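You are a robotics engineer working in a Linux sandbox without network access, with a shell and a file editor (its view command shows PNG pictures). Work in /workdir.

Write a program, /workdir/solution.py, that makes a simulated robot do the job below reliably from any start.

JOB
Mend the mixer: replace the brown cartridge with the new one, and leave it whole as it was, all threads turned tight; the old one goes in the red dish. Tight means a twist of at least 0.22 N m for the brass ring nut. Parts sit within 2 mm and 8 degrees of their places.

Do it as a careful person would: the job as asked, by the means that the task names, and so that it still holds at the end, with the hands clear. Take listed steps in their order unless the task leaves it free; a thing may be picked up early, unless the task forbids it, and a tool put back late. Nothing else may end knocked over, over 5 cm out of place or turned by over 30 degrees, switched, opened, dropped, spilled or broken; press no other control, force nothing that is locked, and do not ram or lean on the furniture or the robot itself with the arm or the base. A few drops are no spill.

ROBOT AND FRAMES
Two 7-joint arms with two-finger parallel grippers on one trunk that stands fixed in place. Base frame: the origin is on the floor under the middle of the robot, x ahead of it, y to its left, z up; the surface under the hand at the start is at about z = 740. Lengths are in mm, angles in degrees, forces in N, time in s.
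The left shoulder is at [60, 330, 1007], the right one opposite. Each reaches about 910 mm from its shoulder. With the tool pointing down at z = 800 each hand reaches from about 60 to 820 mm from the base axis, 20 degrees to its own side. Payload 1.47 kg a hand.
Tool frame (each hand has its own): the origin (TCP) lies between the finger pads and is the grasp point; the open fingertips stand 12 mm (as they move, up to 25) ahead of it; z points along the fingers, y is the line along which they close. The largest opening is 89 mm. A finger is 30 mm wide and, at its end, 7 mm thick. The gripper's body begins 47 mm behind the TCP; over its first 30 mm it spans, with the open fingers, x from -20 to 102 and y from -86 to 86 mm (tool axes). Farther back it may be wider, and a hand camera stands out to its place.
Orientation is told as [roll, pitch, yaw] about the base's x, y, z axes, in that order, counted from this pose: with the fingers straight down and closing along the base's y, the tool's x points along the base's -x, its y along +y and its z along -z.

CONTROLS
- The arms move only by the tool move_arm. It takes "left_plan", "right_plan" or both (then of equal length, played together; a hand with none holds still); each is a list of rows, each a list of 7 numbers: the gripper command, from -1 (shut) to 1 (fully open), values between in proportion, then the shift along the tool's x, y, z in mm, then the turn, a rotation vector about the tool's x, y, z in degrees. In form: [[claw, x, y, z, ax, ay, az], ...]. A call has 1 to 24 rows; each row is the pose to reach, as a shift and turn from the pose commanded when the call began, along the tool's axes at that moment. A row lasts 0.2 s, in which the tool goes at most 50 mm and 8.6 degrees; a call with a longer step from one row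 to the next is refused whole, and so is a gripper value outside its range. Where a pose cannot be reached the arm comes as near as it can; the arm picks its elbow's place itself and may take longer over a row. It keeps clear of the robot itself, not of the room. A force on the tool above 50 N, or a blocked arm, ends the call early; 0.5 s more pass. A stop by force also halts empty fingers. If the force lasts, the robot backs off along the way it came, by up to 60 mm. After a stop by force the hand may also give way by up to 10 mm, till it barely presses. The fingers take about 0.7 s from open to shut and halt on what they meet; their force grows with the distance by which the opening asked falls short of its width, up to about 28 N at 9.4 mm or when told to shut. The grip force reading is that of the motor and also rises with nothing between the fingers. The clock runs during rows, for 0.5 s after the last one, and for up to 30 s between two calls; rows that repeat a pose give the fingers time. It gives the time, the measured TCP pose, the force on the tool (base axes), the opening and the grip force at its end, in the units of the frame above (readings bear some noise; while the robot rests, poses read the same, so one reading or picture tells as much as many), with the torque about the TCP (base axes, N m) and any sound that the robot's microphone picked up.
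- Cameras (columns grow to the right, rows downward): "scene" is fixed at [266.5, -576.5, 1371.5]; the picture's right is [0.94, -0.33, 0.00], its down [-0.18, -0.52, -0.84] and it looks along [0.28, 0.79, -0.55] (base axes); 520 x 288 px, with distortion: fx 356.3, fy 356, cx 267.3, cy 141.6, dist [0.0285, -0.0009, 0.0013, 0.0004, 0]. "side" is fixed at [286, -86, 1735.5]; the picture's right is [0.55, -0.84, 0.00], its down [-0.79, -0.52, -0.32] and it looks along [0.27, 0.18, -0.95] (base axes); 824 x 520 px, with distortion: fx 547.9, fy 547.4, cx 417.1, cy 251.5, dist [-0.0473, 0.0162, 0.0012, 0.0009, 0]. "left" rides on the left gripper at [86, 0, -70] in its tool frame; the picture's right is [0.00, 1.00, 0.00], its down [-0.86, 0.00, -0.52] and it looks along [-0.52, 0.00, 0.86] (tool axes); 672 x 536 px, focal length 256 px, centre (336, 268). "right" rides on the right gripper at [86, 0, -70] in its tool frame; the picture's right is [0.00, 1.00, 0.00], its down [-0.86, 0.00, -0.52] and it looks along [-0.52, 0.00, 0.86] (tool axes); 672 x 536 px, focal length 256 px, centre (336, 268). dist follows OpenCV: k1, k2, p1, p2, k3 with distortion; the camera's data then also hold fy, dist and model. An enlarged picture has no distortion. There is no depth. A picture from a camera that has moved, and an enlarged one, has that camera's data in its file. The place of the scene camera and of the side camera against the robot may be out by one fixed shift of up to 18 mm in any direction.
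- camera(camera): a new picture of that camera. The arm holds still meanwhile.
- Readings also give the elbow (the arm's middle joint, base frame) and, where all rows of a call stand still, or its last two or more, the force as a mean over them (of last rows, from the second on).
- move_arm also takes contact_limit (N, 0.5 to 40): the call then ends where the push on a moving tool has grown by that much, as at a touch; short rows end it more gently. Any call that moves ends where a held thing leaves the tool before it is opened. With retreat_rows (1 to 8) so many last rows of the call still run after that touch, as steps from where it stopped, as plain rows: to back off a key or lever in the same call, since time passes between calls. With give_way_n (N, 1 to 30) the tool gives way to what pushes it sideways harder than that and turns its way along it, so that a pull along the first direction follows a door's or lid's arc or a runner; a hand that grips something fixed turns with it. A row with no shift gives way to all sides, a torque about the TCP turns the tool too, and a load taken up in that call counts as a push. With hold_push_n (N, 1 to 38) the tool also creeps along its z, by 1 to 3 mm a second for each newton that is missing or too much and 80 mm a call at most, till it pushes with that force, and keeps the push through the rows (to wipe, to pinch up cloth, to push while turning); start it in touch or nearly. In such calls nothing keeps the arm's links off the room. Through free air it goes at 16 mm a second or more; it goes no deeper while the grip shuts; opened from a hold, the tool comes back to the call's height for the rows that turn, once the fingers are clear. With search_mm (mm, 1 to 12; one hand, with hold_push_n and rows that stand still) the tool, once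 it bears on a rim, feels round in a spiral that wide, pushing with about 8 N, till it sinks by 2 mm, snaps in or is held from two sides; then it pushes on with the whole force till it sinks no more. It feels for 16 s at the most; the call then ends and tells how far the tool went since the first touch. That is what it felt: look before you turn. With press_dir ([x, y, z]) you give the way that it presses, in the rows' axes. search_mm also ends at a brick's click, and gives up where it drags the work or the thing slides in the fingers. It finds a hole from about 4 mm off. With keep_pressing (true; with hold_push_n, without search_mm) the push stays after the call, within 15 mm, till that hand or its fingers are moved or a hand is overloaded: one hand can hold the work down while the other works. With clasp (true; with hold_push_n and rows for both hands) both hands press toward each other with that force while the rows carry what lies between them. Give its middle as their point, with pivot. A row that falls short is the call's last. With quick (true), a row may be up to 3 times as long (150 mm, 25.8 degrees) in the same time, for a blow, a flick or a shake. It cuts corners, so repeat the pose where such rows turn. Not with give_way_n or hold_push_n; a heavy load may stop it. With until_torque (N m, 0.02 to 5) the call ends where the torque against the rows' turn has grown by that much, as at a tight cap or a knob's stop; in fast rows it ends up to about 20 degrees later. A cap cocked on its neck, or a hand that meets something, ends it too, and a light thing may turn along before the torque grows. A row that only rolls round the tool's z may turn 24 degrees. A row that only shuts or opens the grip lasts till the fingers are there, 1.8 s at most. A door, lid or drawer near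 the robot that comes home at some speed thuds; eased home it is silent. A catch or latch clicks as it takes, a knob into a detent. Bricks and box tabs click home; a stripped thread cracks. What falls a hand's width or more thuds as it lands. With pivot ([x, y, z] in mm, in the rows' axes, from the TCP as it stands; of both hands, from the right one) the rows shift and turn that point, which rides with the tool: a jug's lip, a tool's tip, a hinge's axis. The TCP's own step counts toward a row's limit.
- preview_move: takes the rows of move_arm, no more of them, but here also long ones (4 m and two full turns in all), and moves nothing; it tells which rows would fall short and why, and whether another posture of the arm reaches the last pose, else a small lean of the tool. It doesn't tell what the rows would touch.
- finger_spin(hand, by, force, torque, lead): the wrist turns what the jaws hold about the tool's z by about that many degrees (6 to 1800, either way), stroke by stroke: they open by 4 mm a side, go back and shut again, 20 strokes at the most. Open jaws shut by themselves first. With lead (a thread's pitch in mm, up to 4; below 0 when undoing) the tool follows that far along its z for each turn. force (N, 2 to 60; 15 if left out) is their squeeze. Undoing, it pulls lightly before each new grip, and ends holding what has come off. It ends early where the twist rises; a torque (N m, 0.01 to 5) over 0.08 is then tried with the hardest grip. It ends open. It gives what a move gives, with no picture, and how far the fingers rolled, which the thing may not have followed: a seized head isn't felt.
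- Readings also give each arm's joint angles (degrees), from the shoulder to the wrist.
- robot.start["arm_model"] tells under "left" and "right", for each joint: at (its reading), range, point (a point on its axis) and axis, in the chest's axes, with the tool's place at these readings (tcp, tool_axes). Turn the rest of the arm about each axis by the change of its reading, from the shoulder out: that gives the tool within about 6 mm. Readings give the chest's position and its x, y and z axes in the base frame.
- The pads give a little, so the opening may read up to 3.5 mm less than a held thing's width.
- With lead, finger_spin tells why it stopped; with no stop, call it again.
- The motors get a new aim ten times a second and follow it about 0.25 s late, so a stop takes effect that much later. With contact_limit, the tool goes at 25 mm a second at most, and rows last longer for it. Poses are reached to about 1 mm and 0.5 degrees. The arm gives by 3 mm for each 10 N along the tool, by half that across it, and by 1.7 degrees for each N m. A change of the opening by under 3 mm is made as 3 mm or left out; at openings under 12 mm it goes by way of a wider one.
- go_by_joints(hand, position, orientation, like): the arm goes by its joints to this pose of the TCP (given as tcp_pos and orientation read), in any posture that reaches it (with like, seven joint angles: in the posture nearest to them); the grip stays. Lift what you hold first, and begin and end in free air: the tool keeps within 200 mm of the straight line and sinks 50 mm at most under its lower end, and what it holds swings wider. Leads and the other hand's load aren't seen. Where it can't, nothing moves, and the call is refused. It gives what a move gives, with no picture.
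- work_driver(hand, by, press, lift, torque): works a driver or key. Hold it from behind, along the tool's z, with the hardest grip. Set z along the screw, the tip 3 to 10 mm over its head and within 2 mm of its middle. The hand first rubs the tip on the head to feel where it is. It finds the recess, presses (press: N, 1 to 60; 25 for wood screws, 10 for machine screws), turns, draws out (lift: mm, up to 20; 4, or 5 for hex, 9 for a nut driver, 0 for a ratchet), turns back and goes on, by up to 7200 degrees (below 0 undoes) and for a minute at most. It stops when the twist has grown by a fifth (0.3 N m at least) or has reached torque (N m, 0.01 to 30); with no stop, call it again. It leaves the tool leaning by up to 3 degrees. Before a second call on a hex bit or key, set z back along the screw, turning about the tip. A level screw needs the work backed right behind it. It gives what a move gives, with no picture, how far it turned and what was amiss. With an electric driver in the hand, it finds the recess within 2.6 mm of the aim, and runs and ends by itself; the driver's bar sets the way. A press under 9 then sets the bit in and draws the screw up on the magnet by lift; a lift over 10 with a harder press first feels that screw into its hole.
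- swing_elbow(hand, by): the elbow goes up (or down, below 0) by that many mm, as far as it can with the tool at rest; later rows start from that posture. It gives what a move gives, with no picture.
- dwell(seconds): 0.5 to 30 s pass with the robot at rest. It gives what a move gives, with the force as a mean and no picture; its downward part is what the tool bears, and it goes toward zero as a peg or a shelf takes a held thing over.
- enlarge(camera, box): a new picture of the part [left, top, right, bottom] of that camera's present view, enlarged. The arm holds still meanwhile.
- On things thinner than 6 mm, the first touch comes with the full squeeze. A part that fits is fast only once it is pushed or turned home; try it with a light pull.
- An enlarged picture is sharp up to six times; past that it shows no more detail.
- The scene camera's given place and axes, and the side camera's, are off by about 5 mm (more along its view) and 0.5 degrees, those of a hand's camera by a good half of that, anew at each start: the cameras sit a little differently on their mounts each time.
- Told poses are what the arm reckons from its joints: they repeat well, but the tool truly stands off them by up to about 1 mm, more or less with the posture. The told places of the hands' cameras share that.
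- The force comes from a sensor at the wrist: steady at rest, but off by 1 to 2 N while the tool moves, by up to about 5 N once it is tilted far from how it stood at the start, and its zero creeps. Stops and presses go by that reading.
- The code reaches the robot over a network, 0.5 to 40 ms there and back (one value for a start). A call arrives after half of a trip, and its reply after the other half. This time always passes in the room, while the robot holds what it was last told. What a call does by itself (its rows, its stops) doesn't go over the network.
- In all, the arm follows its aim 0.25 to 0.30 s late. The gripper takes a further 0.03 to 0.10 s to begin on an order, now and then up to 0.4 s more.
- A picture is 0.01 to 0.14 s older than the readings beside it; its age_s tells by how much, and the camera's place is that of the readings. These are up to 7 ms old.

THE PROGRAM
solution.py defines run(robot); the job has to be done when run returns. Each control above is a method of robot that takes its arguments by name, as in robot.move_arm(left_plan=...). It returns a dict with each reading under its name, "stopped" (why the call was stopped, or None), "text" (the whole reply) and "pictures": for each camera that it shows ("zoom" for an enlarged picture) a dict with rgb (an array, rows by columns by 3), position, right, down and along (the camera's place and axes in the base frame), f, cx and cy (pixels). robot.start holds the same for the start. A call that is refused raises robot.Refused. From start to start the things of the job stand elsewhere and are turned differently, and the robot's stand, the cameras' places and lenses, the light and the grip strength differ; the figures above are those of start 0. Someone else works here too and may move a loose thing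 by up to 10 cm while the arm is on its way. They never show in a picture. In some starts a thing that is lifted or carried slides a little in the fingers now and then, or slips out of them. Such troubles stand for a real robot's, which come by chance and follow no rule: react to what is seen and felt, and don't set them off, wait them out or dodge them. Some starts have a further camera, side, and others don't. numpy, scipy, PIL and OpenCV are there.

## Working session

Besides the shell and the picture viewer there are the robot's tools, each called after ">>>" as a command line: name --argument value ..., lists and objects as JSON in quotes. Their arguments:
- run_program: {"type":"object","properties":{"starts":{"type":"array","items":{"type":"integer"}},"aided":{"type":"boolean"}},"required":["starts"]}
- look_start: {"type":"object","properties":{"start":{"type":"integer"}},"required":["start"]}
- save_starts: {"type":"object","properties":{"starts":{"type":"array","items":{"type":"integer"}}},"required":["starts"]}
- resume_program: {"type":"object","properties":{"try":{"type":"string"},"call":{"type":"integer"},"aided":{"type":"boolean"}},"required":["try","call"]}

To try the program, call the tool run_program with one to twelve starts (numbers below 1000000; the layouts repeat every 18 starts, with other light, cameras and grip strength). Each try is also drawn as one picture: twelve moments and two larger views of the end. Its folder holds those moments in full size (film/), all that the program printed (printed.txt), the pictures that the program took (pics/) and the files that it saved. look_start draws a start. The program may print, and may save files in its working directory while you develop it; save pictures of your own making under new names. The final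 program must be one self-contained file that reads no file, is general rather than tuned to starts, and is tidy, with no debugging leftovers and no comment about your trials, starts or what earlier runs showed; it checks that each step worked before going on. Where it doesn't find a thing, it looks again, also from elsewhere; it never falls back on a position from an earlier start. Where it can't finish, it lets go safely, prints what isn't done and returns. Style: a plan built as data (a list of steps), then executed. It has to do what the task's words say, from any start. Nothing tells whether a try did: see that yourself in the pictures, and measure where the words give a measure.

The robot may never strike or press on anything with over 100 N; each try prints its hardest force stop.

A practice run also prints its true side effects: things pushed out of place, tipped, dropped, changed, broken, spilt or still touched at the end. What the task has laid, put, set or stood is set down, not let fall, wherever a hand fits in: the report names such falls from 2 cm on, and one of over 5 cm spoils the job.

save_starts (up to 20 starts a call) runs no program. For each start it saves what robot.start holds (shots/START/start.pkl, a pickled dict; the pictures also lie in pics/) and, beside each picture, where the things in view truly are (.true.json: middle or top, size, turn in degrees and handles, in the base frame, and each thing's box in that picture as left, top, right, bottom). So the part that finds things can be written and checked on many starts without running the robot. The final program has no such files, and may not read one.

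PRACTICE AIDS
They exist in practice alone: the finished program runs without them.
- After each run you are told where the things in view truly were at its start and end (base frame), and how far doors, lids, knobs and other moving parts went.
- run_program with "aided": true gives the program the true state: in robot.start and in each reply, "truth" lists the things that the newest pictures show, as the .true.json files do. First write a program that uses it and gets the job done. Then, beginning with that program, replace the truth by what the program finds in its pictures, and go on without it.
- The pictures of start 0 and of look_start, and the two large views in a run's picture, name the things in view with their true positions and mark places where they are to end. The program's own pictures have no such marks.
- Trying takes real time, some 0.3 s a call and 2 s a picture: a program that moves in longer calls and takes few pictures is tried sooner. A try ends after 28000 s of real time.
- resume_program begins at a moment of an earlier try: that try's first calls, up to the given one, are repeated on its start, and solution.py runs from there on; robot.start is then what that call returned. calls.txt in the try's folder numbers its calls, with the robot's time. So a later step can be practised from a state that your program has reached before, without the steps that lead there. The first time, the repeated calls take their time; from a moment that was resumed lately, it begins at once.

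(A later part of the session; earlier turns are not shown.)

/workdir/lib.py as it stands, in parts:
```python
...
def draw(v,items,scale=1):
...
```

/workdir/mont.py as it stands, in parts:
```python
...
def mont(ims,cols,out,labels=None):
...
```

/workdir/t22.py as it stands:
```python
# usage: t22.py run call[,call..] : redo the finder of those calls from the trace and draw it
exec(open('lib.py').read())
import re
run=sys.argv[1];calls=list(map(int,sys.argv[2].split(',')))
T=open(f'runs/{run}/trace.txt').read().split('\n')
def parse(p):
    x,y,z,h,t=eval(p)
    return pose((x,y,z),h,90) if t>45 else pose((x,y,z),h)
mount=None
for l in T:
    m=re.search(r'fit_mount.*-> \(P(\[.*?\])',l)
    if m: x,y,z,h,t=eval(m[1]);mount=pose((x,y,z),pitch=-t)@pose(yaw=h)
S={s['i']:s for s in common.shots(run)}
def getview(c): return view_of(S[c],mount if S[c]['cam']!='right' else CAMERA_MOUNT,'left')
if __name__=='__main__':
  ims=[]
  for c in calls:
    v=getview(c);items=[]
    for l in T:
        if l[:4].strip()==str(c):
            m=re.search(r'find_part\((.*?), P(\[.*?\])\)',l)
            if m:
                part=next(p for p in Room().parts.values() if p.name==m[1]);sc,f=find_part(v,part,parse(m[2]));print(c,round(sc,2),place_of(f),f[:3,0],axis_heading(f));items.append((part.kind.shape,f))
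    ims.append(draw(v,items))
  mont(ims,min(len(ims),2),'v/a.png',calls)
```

```bash
cd /workdir && grep -n -B7 -A9 "held thing left\|slipped out" runs/015_start24/trace.txt | grep -v "find_part.*-> (0\.[0-3]" | cut -c1-200 | head -n 120
```

```text
42-  28   63.1       touch(left, T[712.6, -39.2, 849.3, 169.2, 16.0, 0.0], 9, 4) -> False at T[712.5, -39.1, 849.9, 169.0, 16.0, -0.2] w 23.4 F [-0.1, 0.0, -0.8] tw 0.00 
43-  29   63.1       find_in_hand(P[719.8, -40.7, 784.1, -85.9, 0.3]) -> (0.75, P[719.5, -40.6, 784.0, -86.8, 0.4])
44-  29   63.1       look_in_hand(left) -> True hold T[-1.7, -7.3, 65.8, -104.3, 16.3, -0.5]
45-  29   63.1     = lift -> True
46-  29   63.1   = pick -> True
47-  29   63.1   put(left)
48-  31   72.1     HEARD thud
49:  31   72.1     STOP stopped in row 8 (left hand): the held thing left the tool; the commanded pose is now the measured one
50-  32   73.1     grip(left, 0) -> None at T[659.2, 294.4, 917.9, 35.9, 16.3, -0.5] w 0.0 F [0.1, 0.2, 0.1] tw 0.01 thud
51:  32   73.1     !! travel: Trouble('the new cartridge slipped out of the fingers')
52:  32   73.1   !! put: Trouble('the new cartridge slipped out of the fingers')
53-  32   73.1   locate(new cartridge)
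54-  33   75.5     travel(left, T[653.2, 289.9, 959.0, 26.1, 0.0, 0.0], 89.00) -> None at T[652.9, 289.9, 958.7, 26.0, -0.1, 0.0] w 88.9 F [0.1, 0.2, 0.0] tw 0.01 thud
55-  34   75.5     candidates(new cartridge, P[653.2, 289.9, 769.0, 179.9, 0.0], 180) -> list1
56-  35   75.5     find_part(new cartridge, P[653.2, 287.9, 749.0, 179.9, 0.0]) -> (0.78, P[652.7, 289.5, 749.0, 136.8, 0.1])
57-  35   75.5   choose(new cartridge, list1) -> Move(8 left hold T[0.1, -0.1, 66.4, -45.0, 0.1, 0.0] -> P[676.5, 139.5, 819.0, 179.9, 0.0])
58-  35   75.5 carry_out(pull off the lever)
59-  35   75.5   locate(lever)
60-  35   75.5   locate(lever)
61-  35   75.5   parking(lever) -> list300
--
76-  42   89.3       touch(left, T[676.4, 139.6, 937.2, 14.9, 0.0, 0.0], 16, 4) -> False at T[676.3, 139.9, 937.7, 14.8, 0.0, -0.1] w 44.4 F [0.0, 0.3, -1.0] tw 0.00 thudpop
77-  43   89.3       find_in_hand(P[676.1, 140.1, 909.1, 179.9, 0.0]) -> (0.67, P[676.6, 139.9, 909.2, 179.4, 0.2])
78-  43   89.3       look_in_hand(left) -> True hold T[0.2, -0.1, 28.5, -164.6, 0.1, -0.3]
79-  43   89.3     = lift -> True
80-  43   89.3   = pick -> True
81-  43   89.3   put(left)
82-  43   89.3     parking(lever) -> list300
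83:  45   99.8     STOP stopped in row 18 (left hand): the held thing left the tool; the commanded pose is now the measured one
84-  46  100.8     grip(left, 0) -> None at T[702.8, 364.9, 812.1, -119.7, 0.1, -0.2] w 0.0 F [0.1, 0.0, -0.1] tw 0.01 thudpop
85:  46  100.8     !! travel: Trouble('the lever slipped out of the fingers')
86:  46  100.8   !! put: Trouble('the lever slipped out of the fingers')
87-  46  100.8   locate(lever)
88-  48  109.1     travel(left, T[702.6, 364.8, 959.0, 33.1, 0.0, 0.0], 89.00) -> None at T[702.6, 365.3, 958.8, 33.0, 0.0, 0.1] w 88.9 F [-0.3, 0.0, 0.1] tw 0.01 thudpop
89-  49  109.1     candidates(lever, P[702.6, 364.8, 769.0, 179.8, 0.0], 180) -> list4
90-  50  109.1     find_part(lever, P[700.6, 364.8, 749.0, 179.8, 0.0]) -> (0.80, P[701.1, 366.1, 749.1, 59.5, 0.0])
94-  53  109.1 carry_out(pull off the dome)
95-  53  109.1   locate(dome)
--
173- 118  213.9       find_in_hand(P[676.7, 139.5, 908.7, -59.0, 0.1]) -> (0.80, P[677.9, 138.1, 907.3, -58.4, 1.7])
174- 118  213.9       look_in_hand(left) -> True hold T[-0.9, -0.1, 33.2, -1.0, 1.6, 0.3]
175- 118  213.9     = lift -> True
176- 118  213.9   = pick -> True
177- 118  213.9   put(left)
178- 118  213.9     parking(ring nut) -> list288
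179- 119  217.4     HEARD thud
180: 119  217.4     STOP stopped in row 13 (left hand): the held thing left the tool; the commanded pose is now the measured one
181- 120  218.3     grip(left, 0) -> None at T[702.6, 201.6, 960.2, -130.5, 0.4, 0.8] w 0.0 F [-0.1, 0.3, 0.0] tw 0.01 thudpoppopthud
182: 120  218.3     !! travel: Trouble('the ring nut slipped out of the fingers')
183: 120  218.3   !! put: Trouble('the ring nut slipped out of the fingers')
184- 120  218.3   locate(ring nut)
185- 122  226.3     travel(left, T[701.9, 200.2, 959.0, 18.6, 0.0, 0.0], 89.00) -> None at T[702.1, 200.4, 959.6, 18.5, 0.1, -0.1] w 88.9 F [-0.1, 0.3, 0.1] tw 0.00 thudpoppopthud
186- 123  226.3     candidates(ring nut, P[701.9, 200.2, 769.0, 179.9, 0.0], 180) -> list4
191- 128  231.5     travel(left, T[701.9, 200.2, 959.0, 108.6, 0.0, 0.0], 89.00) -> None at T[701.4, 200.2, 958.3, 108.5, -0.1, -0.1] w 88.9 F [-0.3, 0.1, -0.1] tw 0.01 thudpoppopthud
192- 129  231.5     candidates(ring nut, P[701.9, 200.2, 769.0, 179.9, 0.0], 180) -> list4
```

View /workdir/runs/015_start24/film.png

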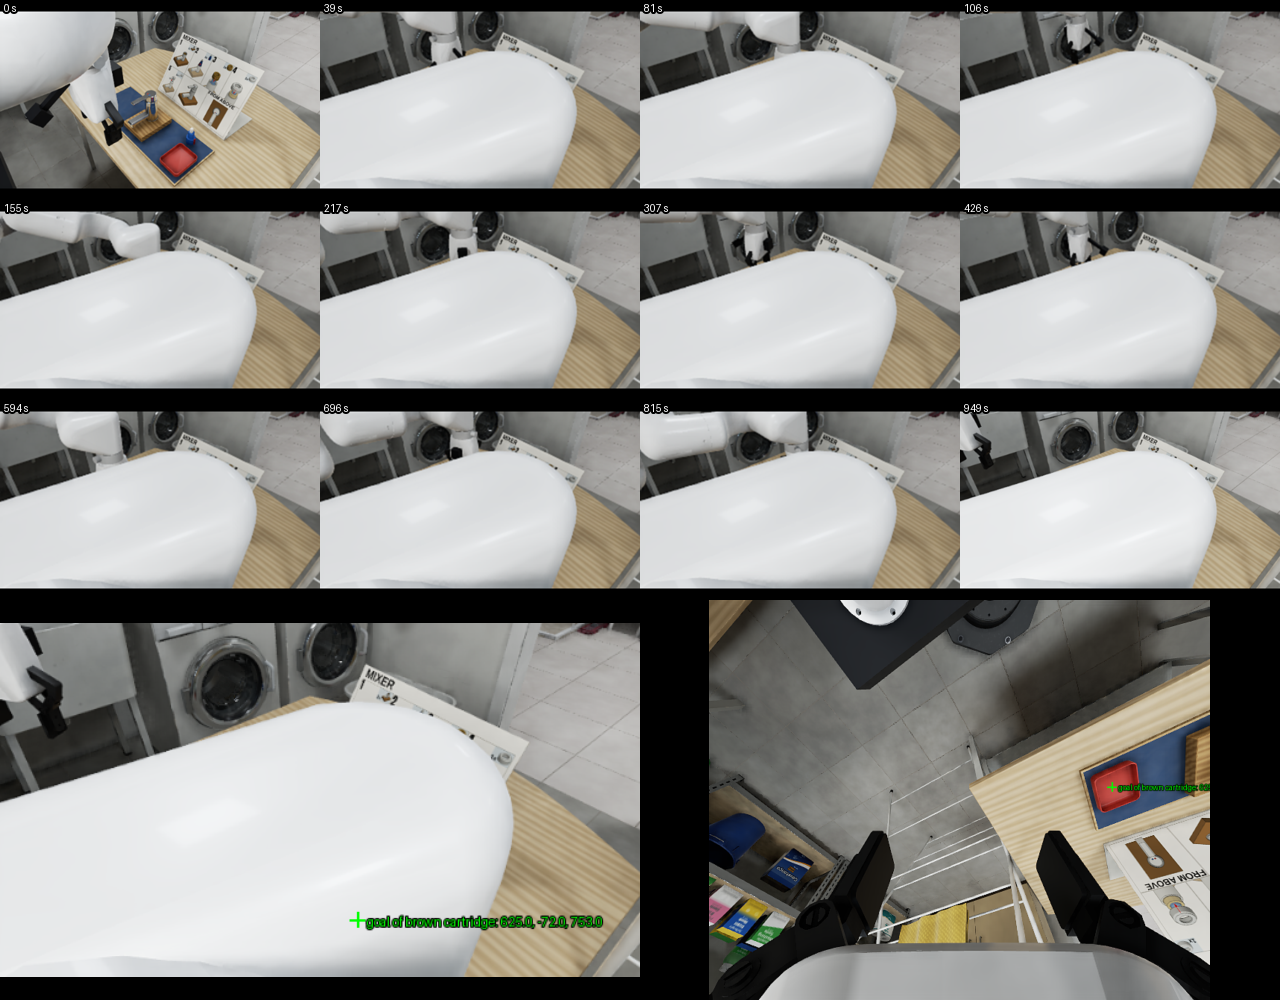

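```bash
cd /workdir && cat > t28.py <<'E'
# t28.py run calls : montage of pictures
import sys
run,calls=sys.argv[1:3];sys.argv=['',run,calls]
exec(open("t22.py").read().split("if __name__")[0])
mont([draw(getview(c),[]) for c in calls],min(2,len(calls)),'v/a.png',calls)
E
grep "candidates" runs/015_start24/trace.txt | sed -n '4,16p' | cut -c1-110; python t28.py 015_start24 123,129,135,141
```

```text
 123  226.3     candidates(ring nut, P[701.9, 200.2, 769.0, 179.9, 0.0], 180) -> list4
 129  231.5     candidates(ring nut, P[701.9, 200.2, 769.0, 179.9, 0.0], 180) -> list4
 135  237.6     candidates(ring nut, P[697.0, -20.3, 769.0, 179.9, 0.0], 180) -> list4
 142  249.4     candidates(ring nut, P[701.9, 200.2, 769.0, 179.9, 0.0], 180) -> list4
 149  258.5     candidates(ring nut, P[697.0, -20.3, 769.0, 179.9, 0.0], 180) -> list4
 155  263.7     candidates(ring nut, P[657.6, 299.8, 769.0, 179.9, 0.0], 180) -> list4
 162  271.8     candidates(ring nut, P[701.9, 200.2, 769.0, 179.9, 0.0], 180) -> list4
 168  277.4     candidates(ring nut, P[697.0, -20.3, 769.0, 179.9, 0.0], 180) -> list4
 175  285.5     candidates(ring nut, P[657.6, 299.8, 769.0, 179.9, 0.0], 180) -> list4
 181  291.6     candidates(ring nut, P[537.3, 140.0, 769.0, 179.9, 0.0], 180) -> list4
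 188  300.4     candidates(ring nut, P[697.0, -20.3, 769.0, 179.9, 0.0], 180) -> list4
 194  307.2     candidates(ring nut, P[657.6, 299.8, 769.0, 179.9, 0.0], 180) -> list4
 201  315.9     candidates(ring nut, P[537.3, 140.0, 769.0, 179.9, 0.0], 180) -> list4Traceback (most recent call last):
  File "/workdir/t28.py", line 5, in <module>
    mont([draw(getview(c),[]) for c in calls],min(2,len(calls)),'v/a.png',calls)
               ~~~~~~~^^^
  File "<string>", line 14, in getview
KeyError: 141
```

View /workdir/v/a.png

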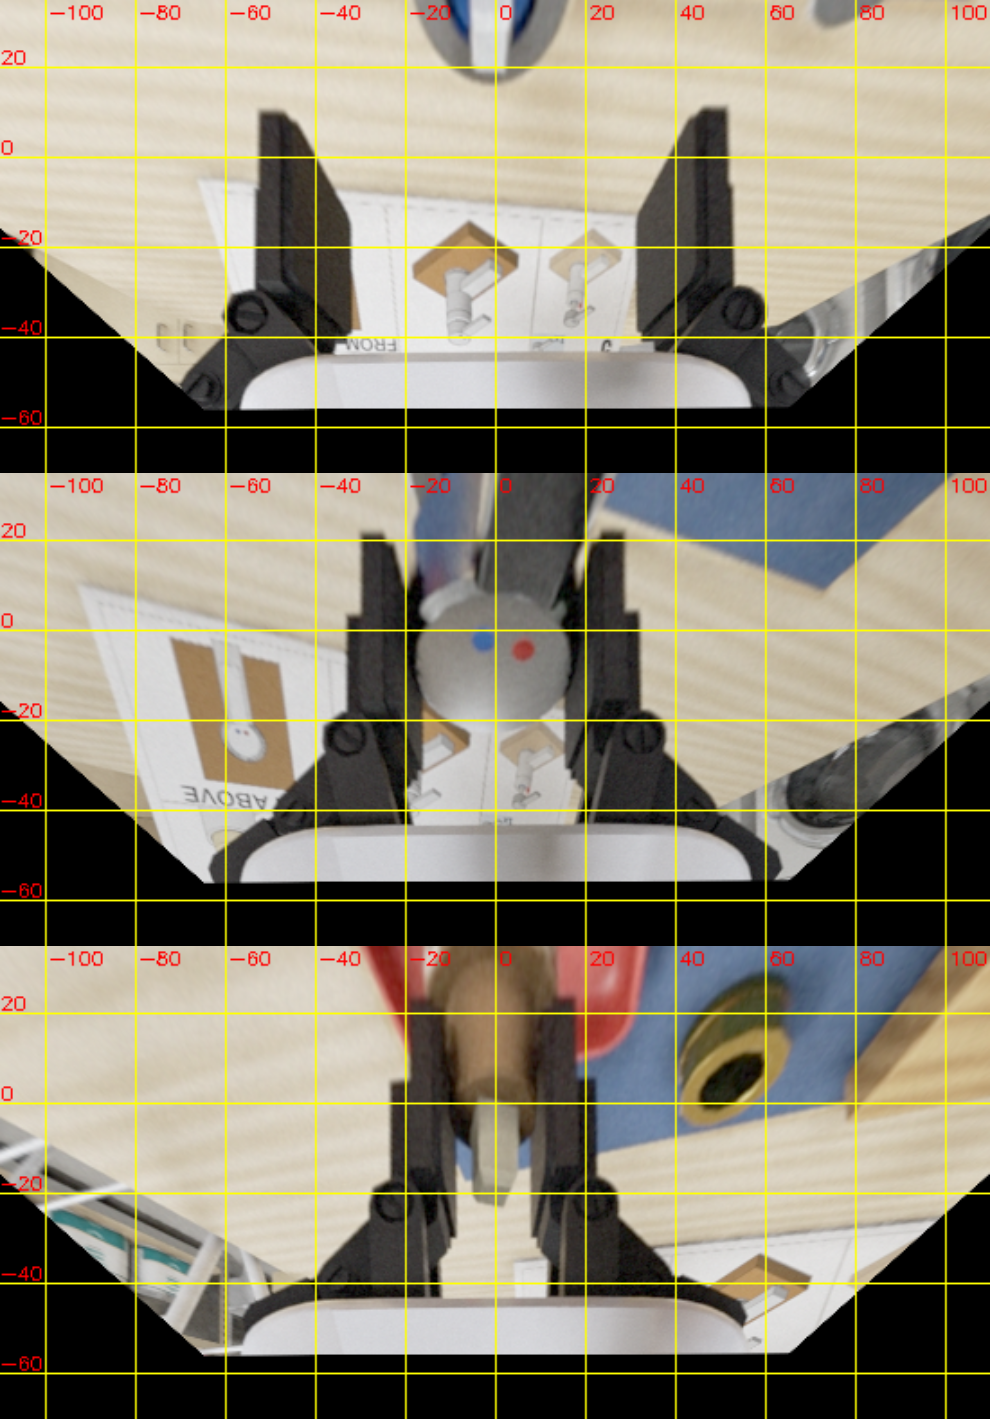

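```bash
cd /workdir && python t28.py 015_start24 123,129,142,155
```

```text
(no output)
```

View /workdir/v/a.png

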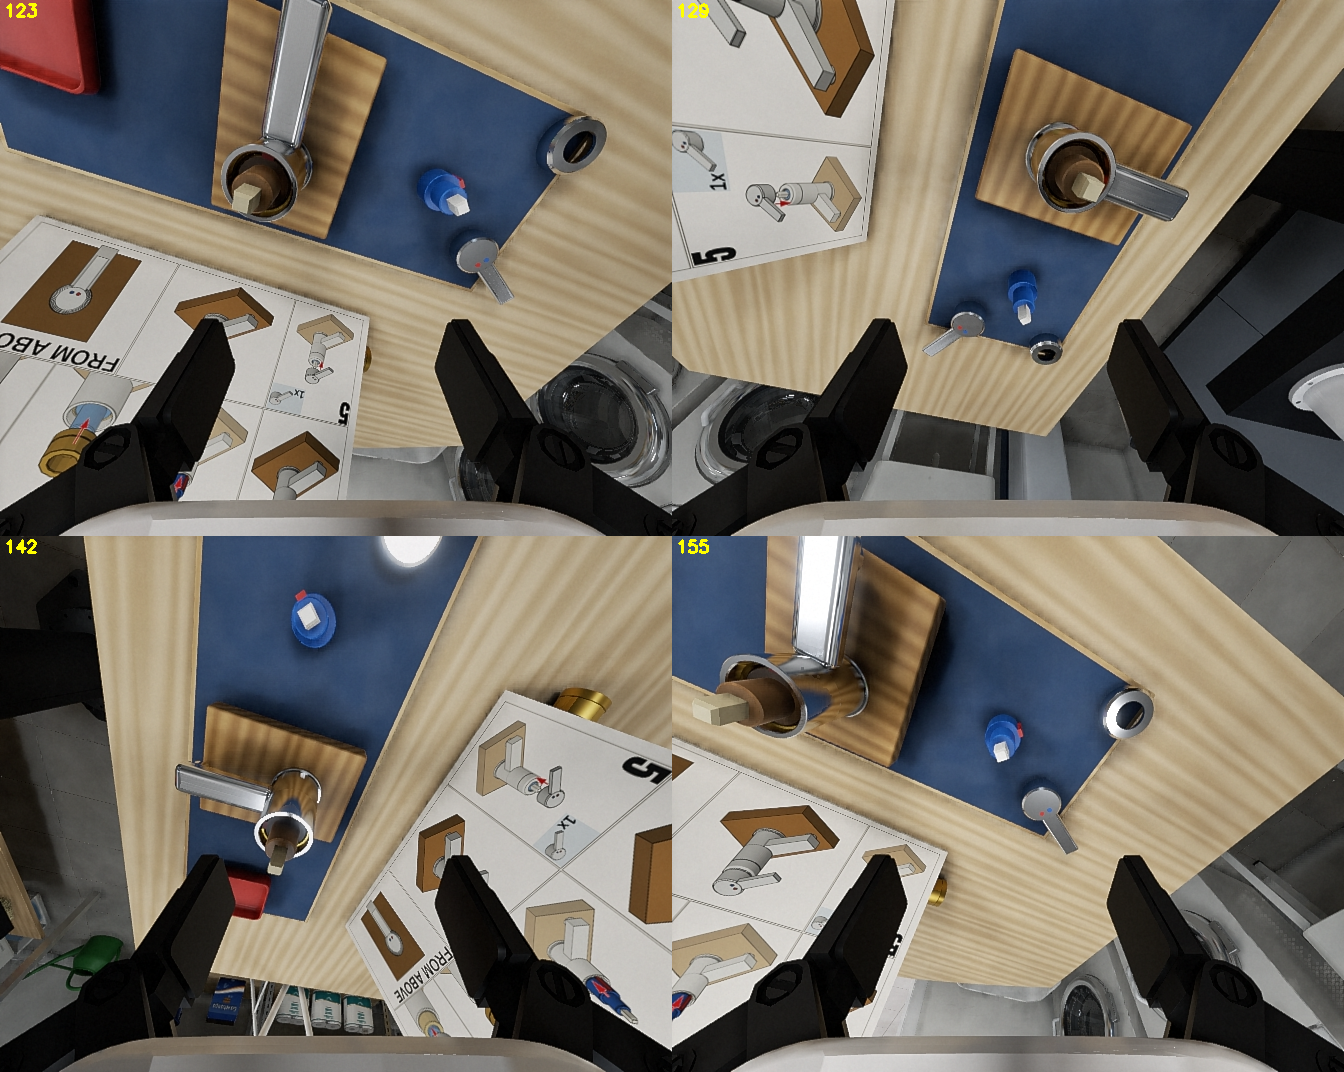

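```bash
cd /workdir && grep -n "take_hold\|grip(left\|lift(" runs/015_start22/trace.txt | head -3; n=$(grep -n "grip(left, 0)" runs/015_start22/trace.txt | head -1 | cut -d: -f1); sed -n "$((n-7)),$((n+16))p" runs/015_start22/trace.txt | cut -c1-210; python t22.py 015_start22 27,30,40,21
```

```text
132:  85  179.6     grip(left, 0) -> None at T[792.1, 6.8, 775.8, -176.7, 20.6, 12.8] w 34.8 F [0.2, 0.2, 0.1] tw -0.02 
133:  85  179.6     lift(left, new cartridge, 35.00)
  76  158.6   pick(new cartridge, Move(129 left hold P[12.0, -16.5, 8.1, 126.0, 68.9] -> P[659.7, 276.5, 766.5, 98.4, 90.1]))
  78  172.6     travel(left, T[792.6, 6.2, 825.2, -177.0, 20.5, 12.8], 57.00) -> None at T[793.1, 5.8, 824.9, -177.1, 20.6, 12.8] w 56.7 F [0.6, 0.3, 0.2] tw -0.03 
  79  172.6     find_part(new cartridge, P[784.4, 2.2, 757.3, -1.6, 90.1]) -> (0.68, P[784.4, 2.5, 756.9, -1.2, 90.1])
  79  172.6     settle(left, T[792.6, 6.5, 824.9, -176.6, 20.5, 12.8], 1.20) -> None at T[793.1, 5.8, 824.9, -177.1, 20.6, 12.8] w 56.7 F [0.6, 0.3, 0.2] tw -0.03 
  80  175.6     touch(left, T[792.6, 6.5, 776.9, -176.6, 20.5, 12.8], 5, 5) -> False at T[793.1, 5.8, 777.7, -176.6, 20.6, 12.8] w 56.7 F [0.3, -0.2, 0.5] tw 0.00 
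  81  175.6     find_part(new cartridge, P[784.4, 2.5, 756.9, -1.2, 90.1]) -> (0.74, P[783.8, 2.3, 756.5, -1.2, 90.1])
  84  178.2     settle(left, T[792.0, 6.4, 776.5, -176.7, 20.5, 12.8]) -> None at T[792.0, 6.9, 775.5, -176.7, 20.5, 12.8] w 56.7 F [0.0, 0.2, -0.2] tw -0.01 
  85  179.6     grip(left, 0) -> None at T[792.1, 6.8, 775.8, -176.7, 20.6, 12.8] w 34.8 F [0.2, 0.2, 0.1] tw -0.02 
  85  179.6     lift(left, new cartridge, 35.00)
  86  181.9       touch(left, T[792.0, 6.4, 811.5, -176.7, 20.5, 12.8], 9, 4) -> False at T[792.1, 6.9, 811.5, -176.7, 20.5, 12.7] w 34.8 F [0.2, 0.5, -0.3] tw -0.04 
  87  181.9       find_in_hand(P[783.8, 2.4, 792.2, -1.2, 90.2]) -> (0.67, P[783.9, 2.7, 791.5, -0.6, 89.4])
  87  181.9       look_in_hand(left) -> True hold P[-9.4, 18.1, 8.3, -62.4, 69.7]
  87  181.9     = lift -> True
  87  181.9   = pick -> True
  87  181.9   put(left)
  87  181.9   !! put: Trouble('the new cartridge cannot be set down where it should go')
  87  181.9   put(left)
  87  181.9     parking(new cartridge) -> list288
  87  181.9   !! put: Trouble('the new cartridge cannot be set down where it should go')
  87  181.9   put(left)
  87  181.9     parking(new cartridge) -> list288
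  87  181.9   !! put: Trouble('the new cartridge cannot be set down where it should go')
  87  181.9   put(left)
  87  181.9     parking(new cartridge) -> list288
27 0.69 [784.17   2.71 757.  ] [-0.02 -0.91 -0.41] -1.0812792692623812
30 0.0 [783.86   2.61 756.67] [ 0.02  0.74 -0.67] -1.3504785149412255
40 0.67 [783.89   2.63 756.99] [-0.02 -0.91 -0.41] -1.052956942246772
21 0.76 [784.19   1.29 757.31] [-0.02 -0.81 -0.59] -1.3354049572293953
```

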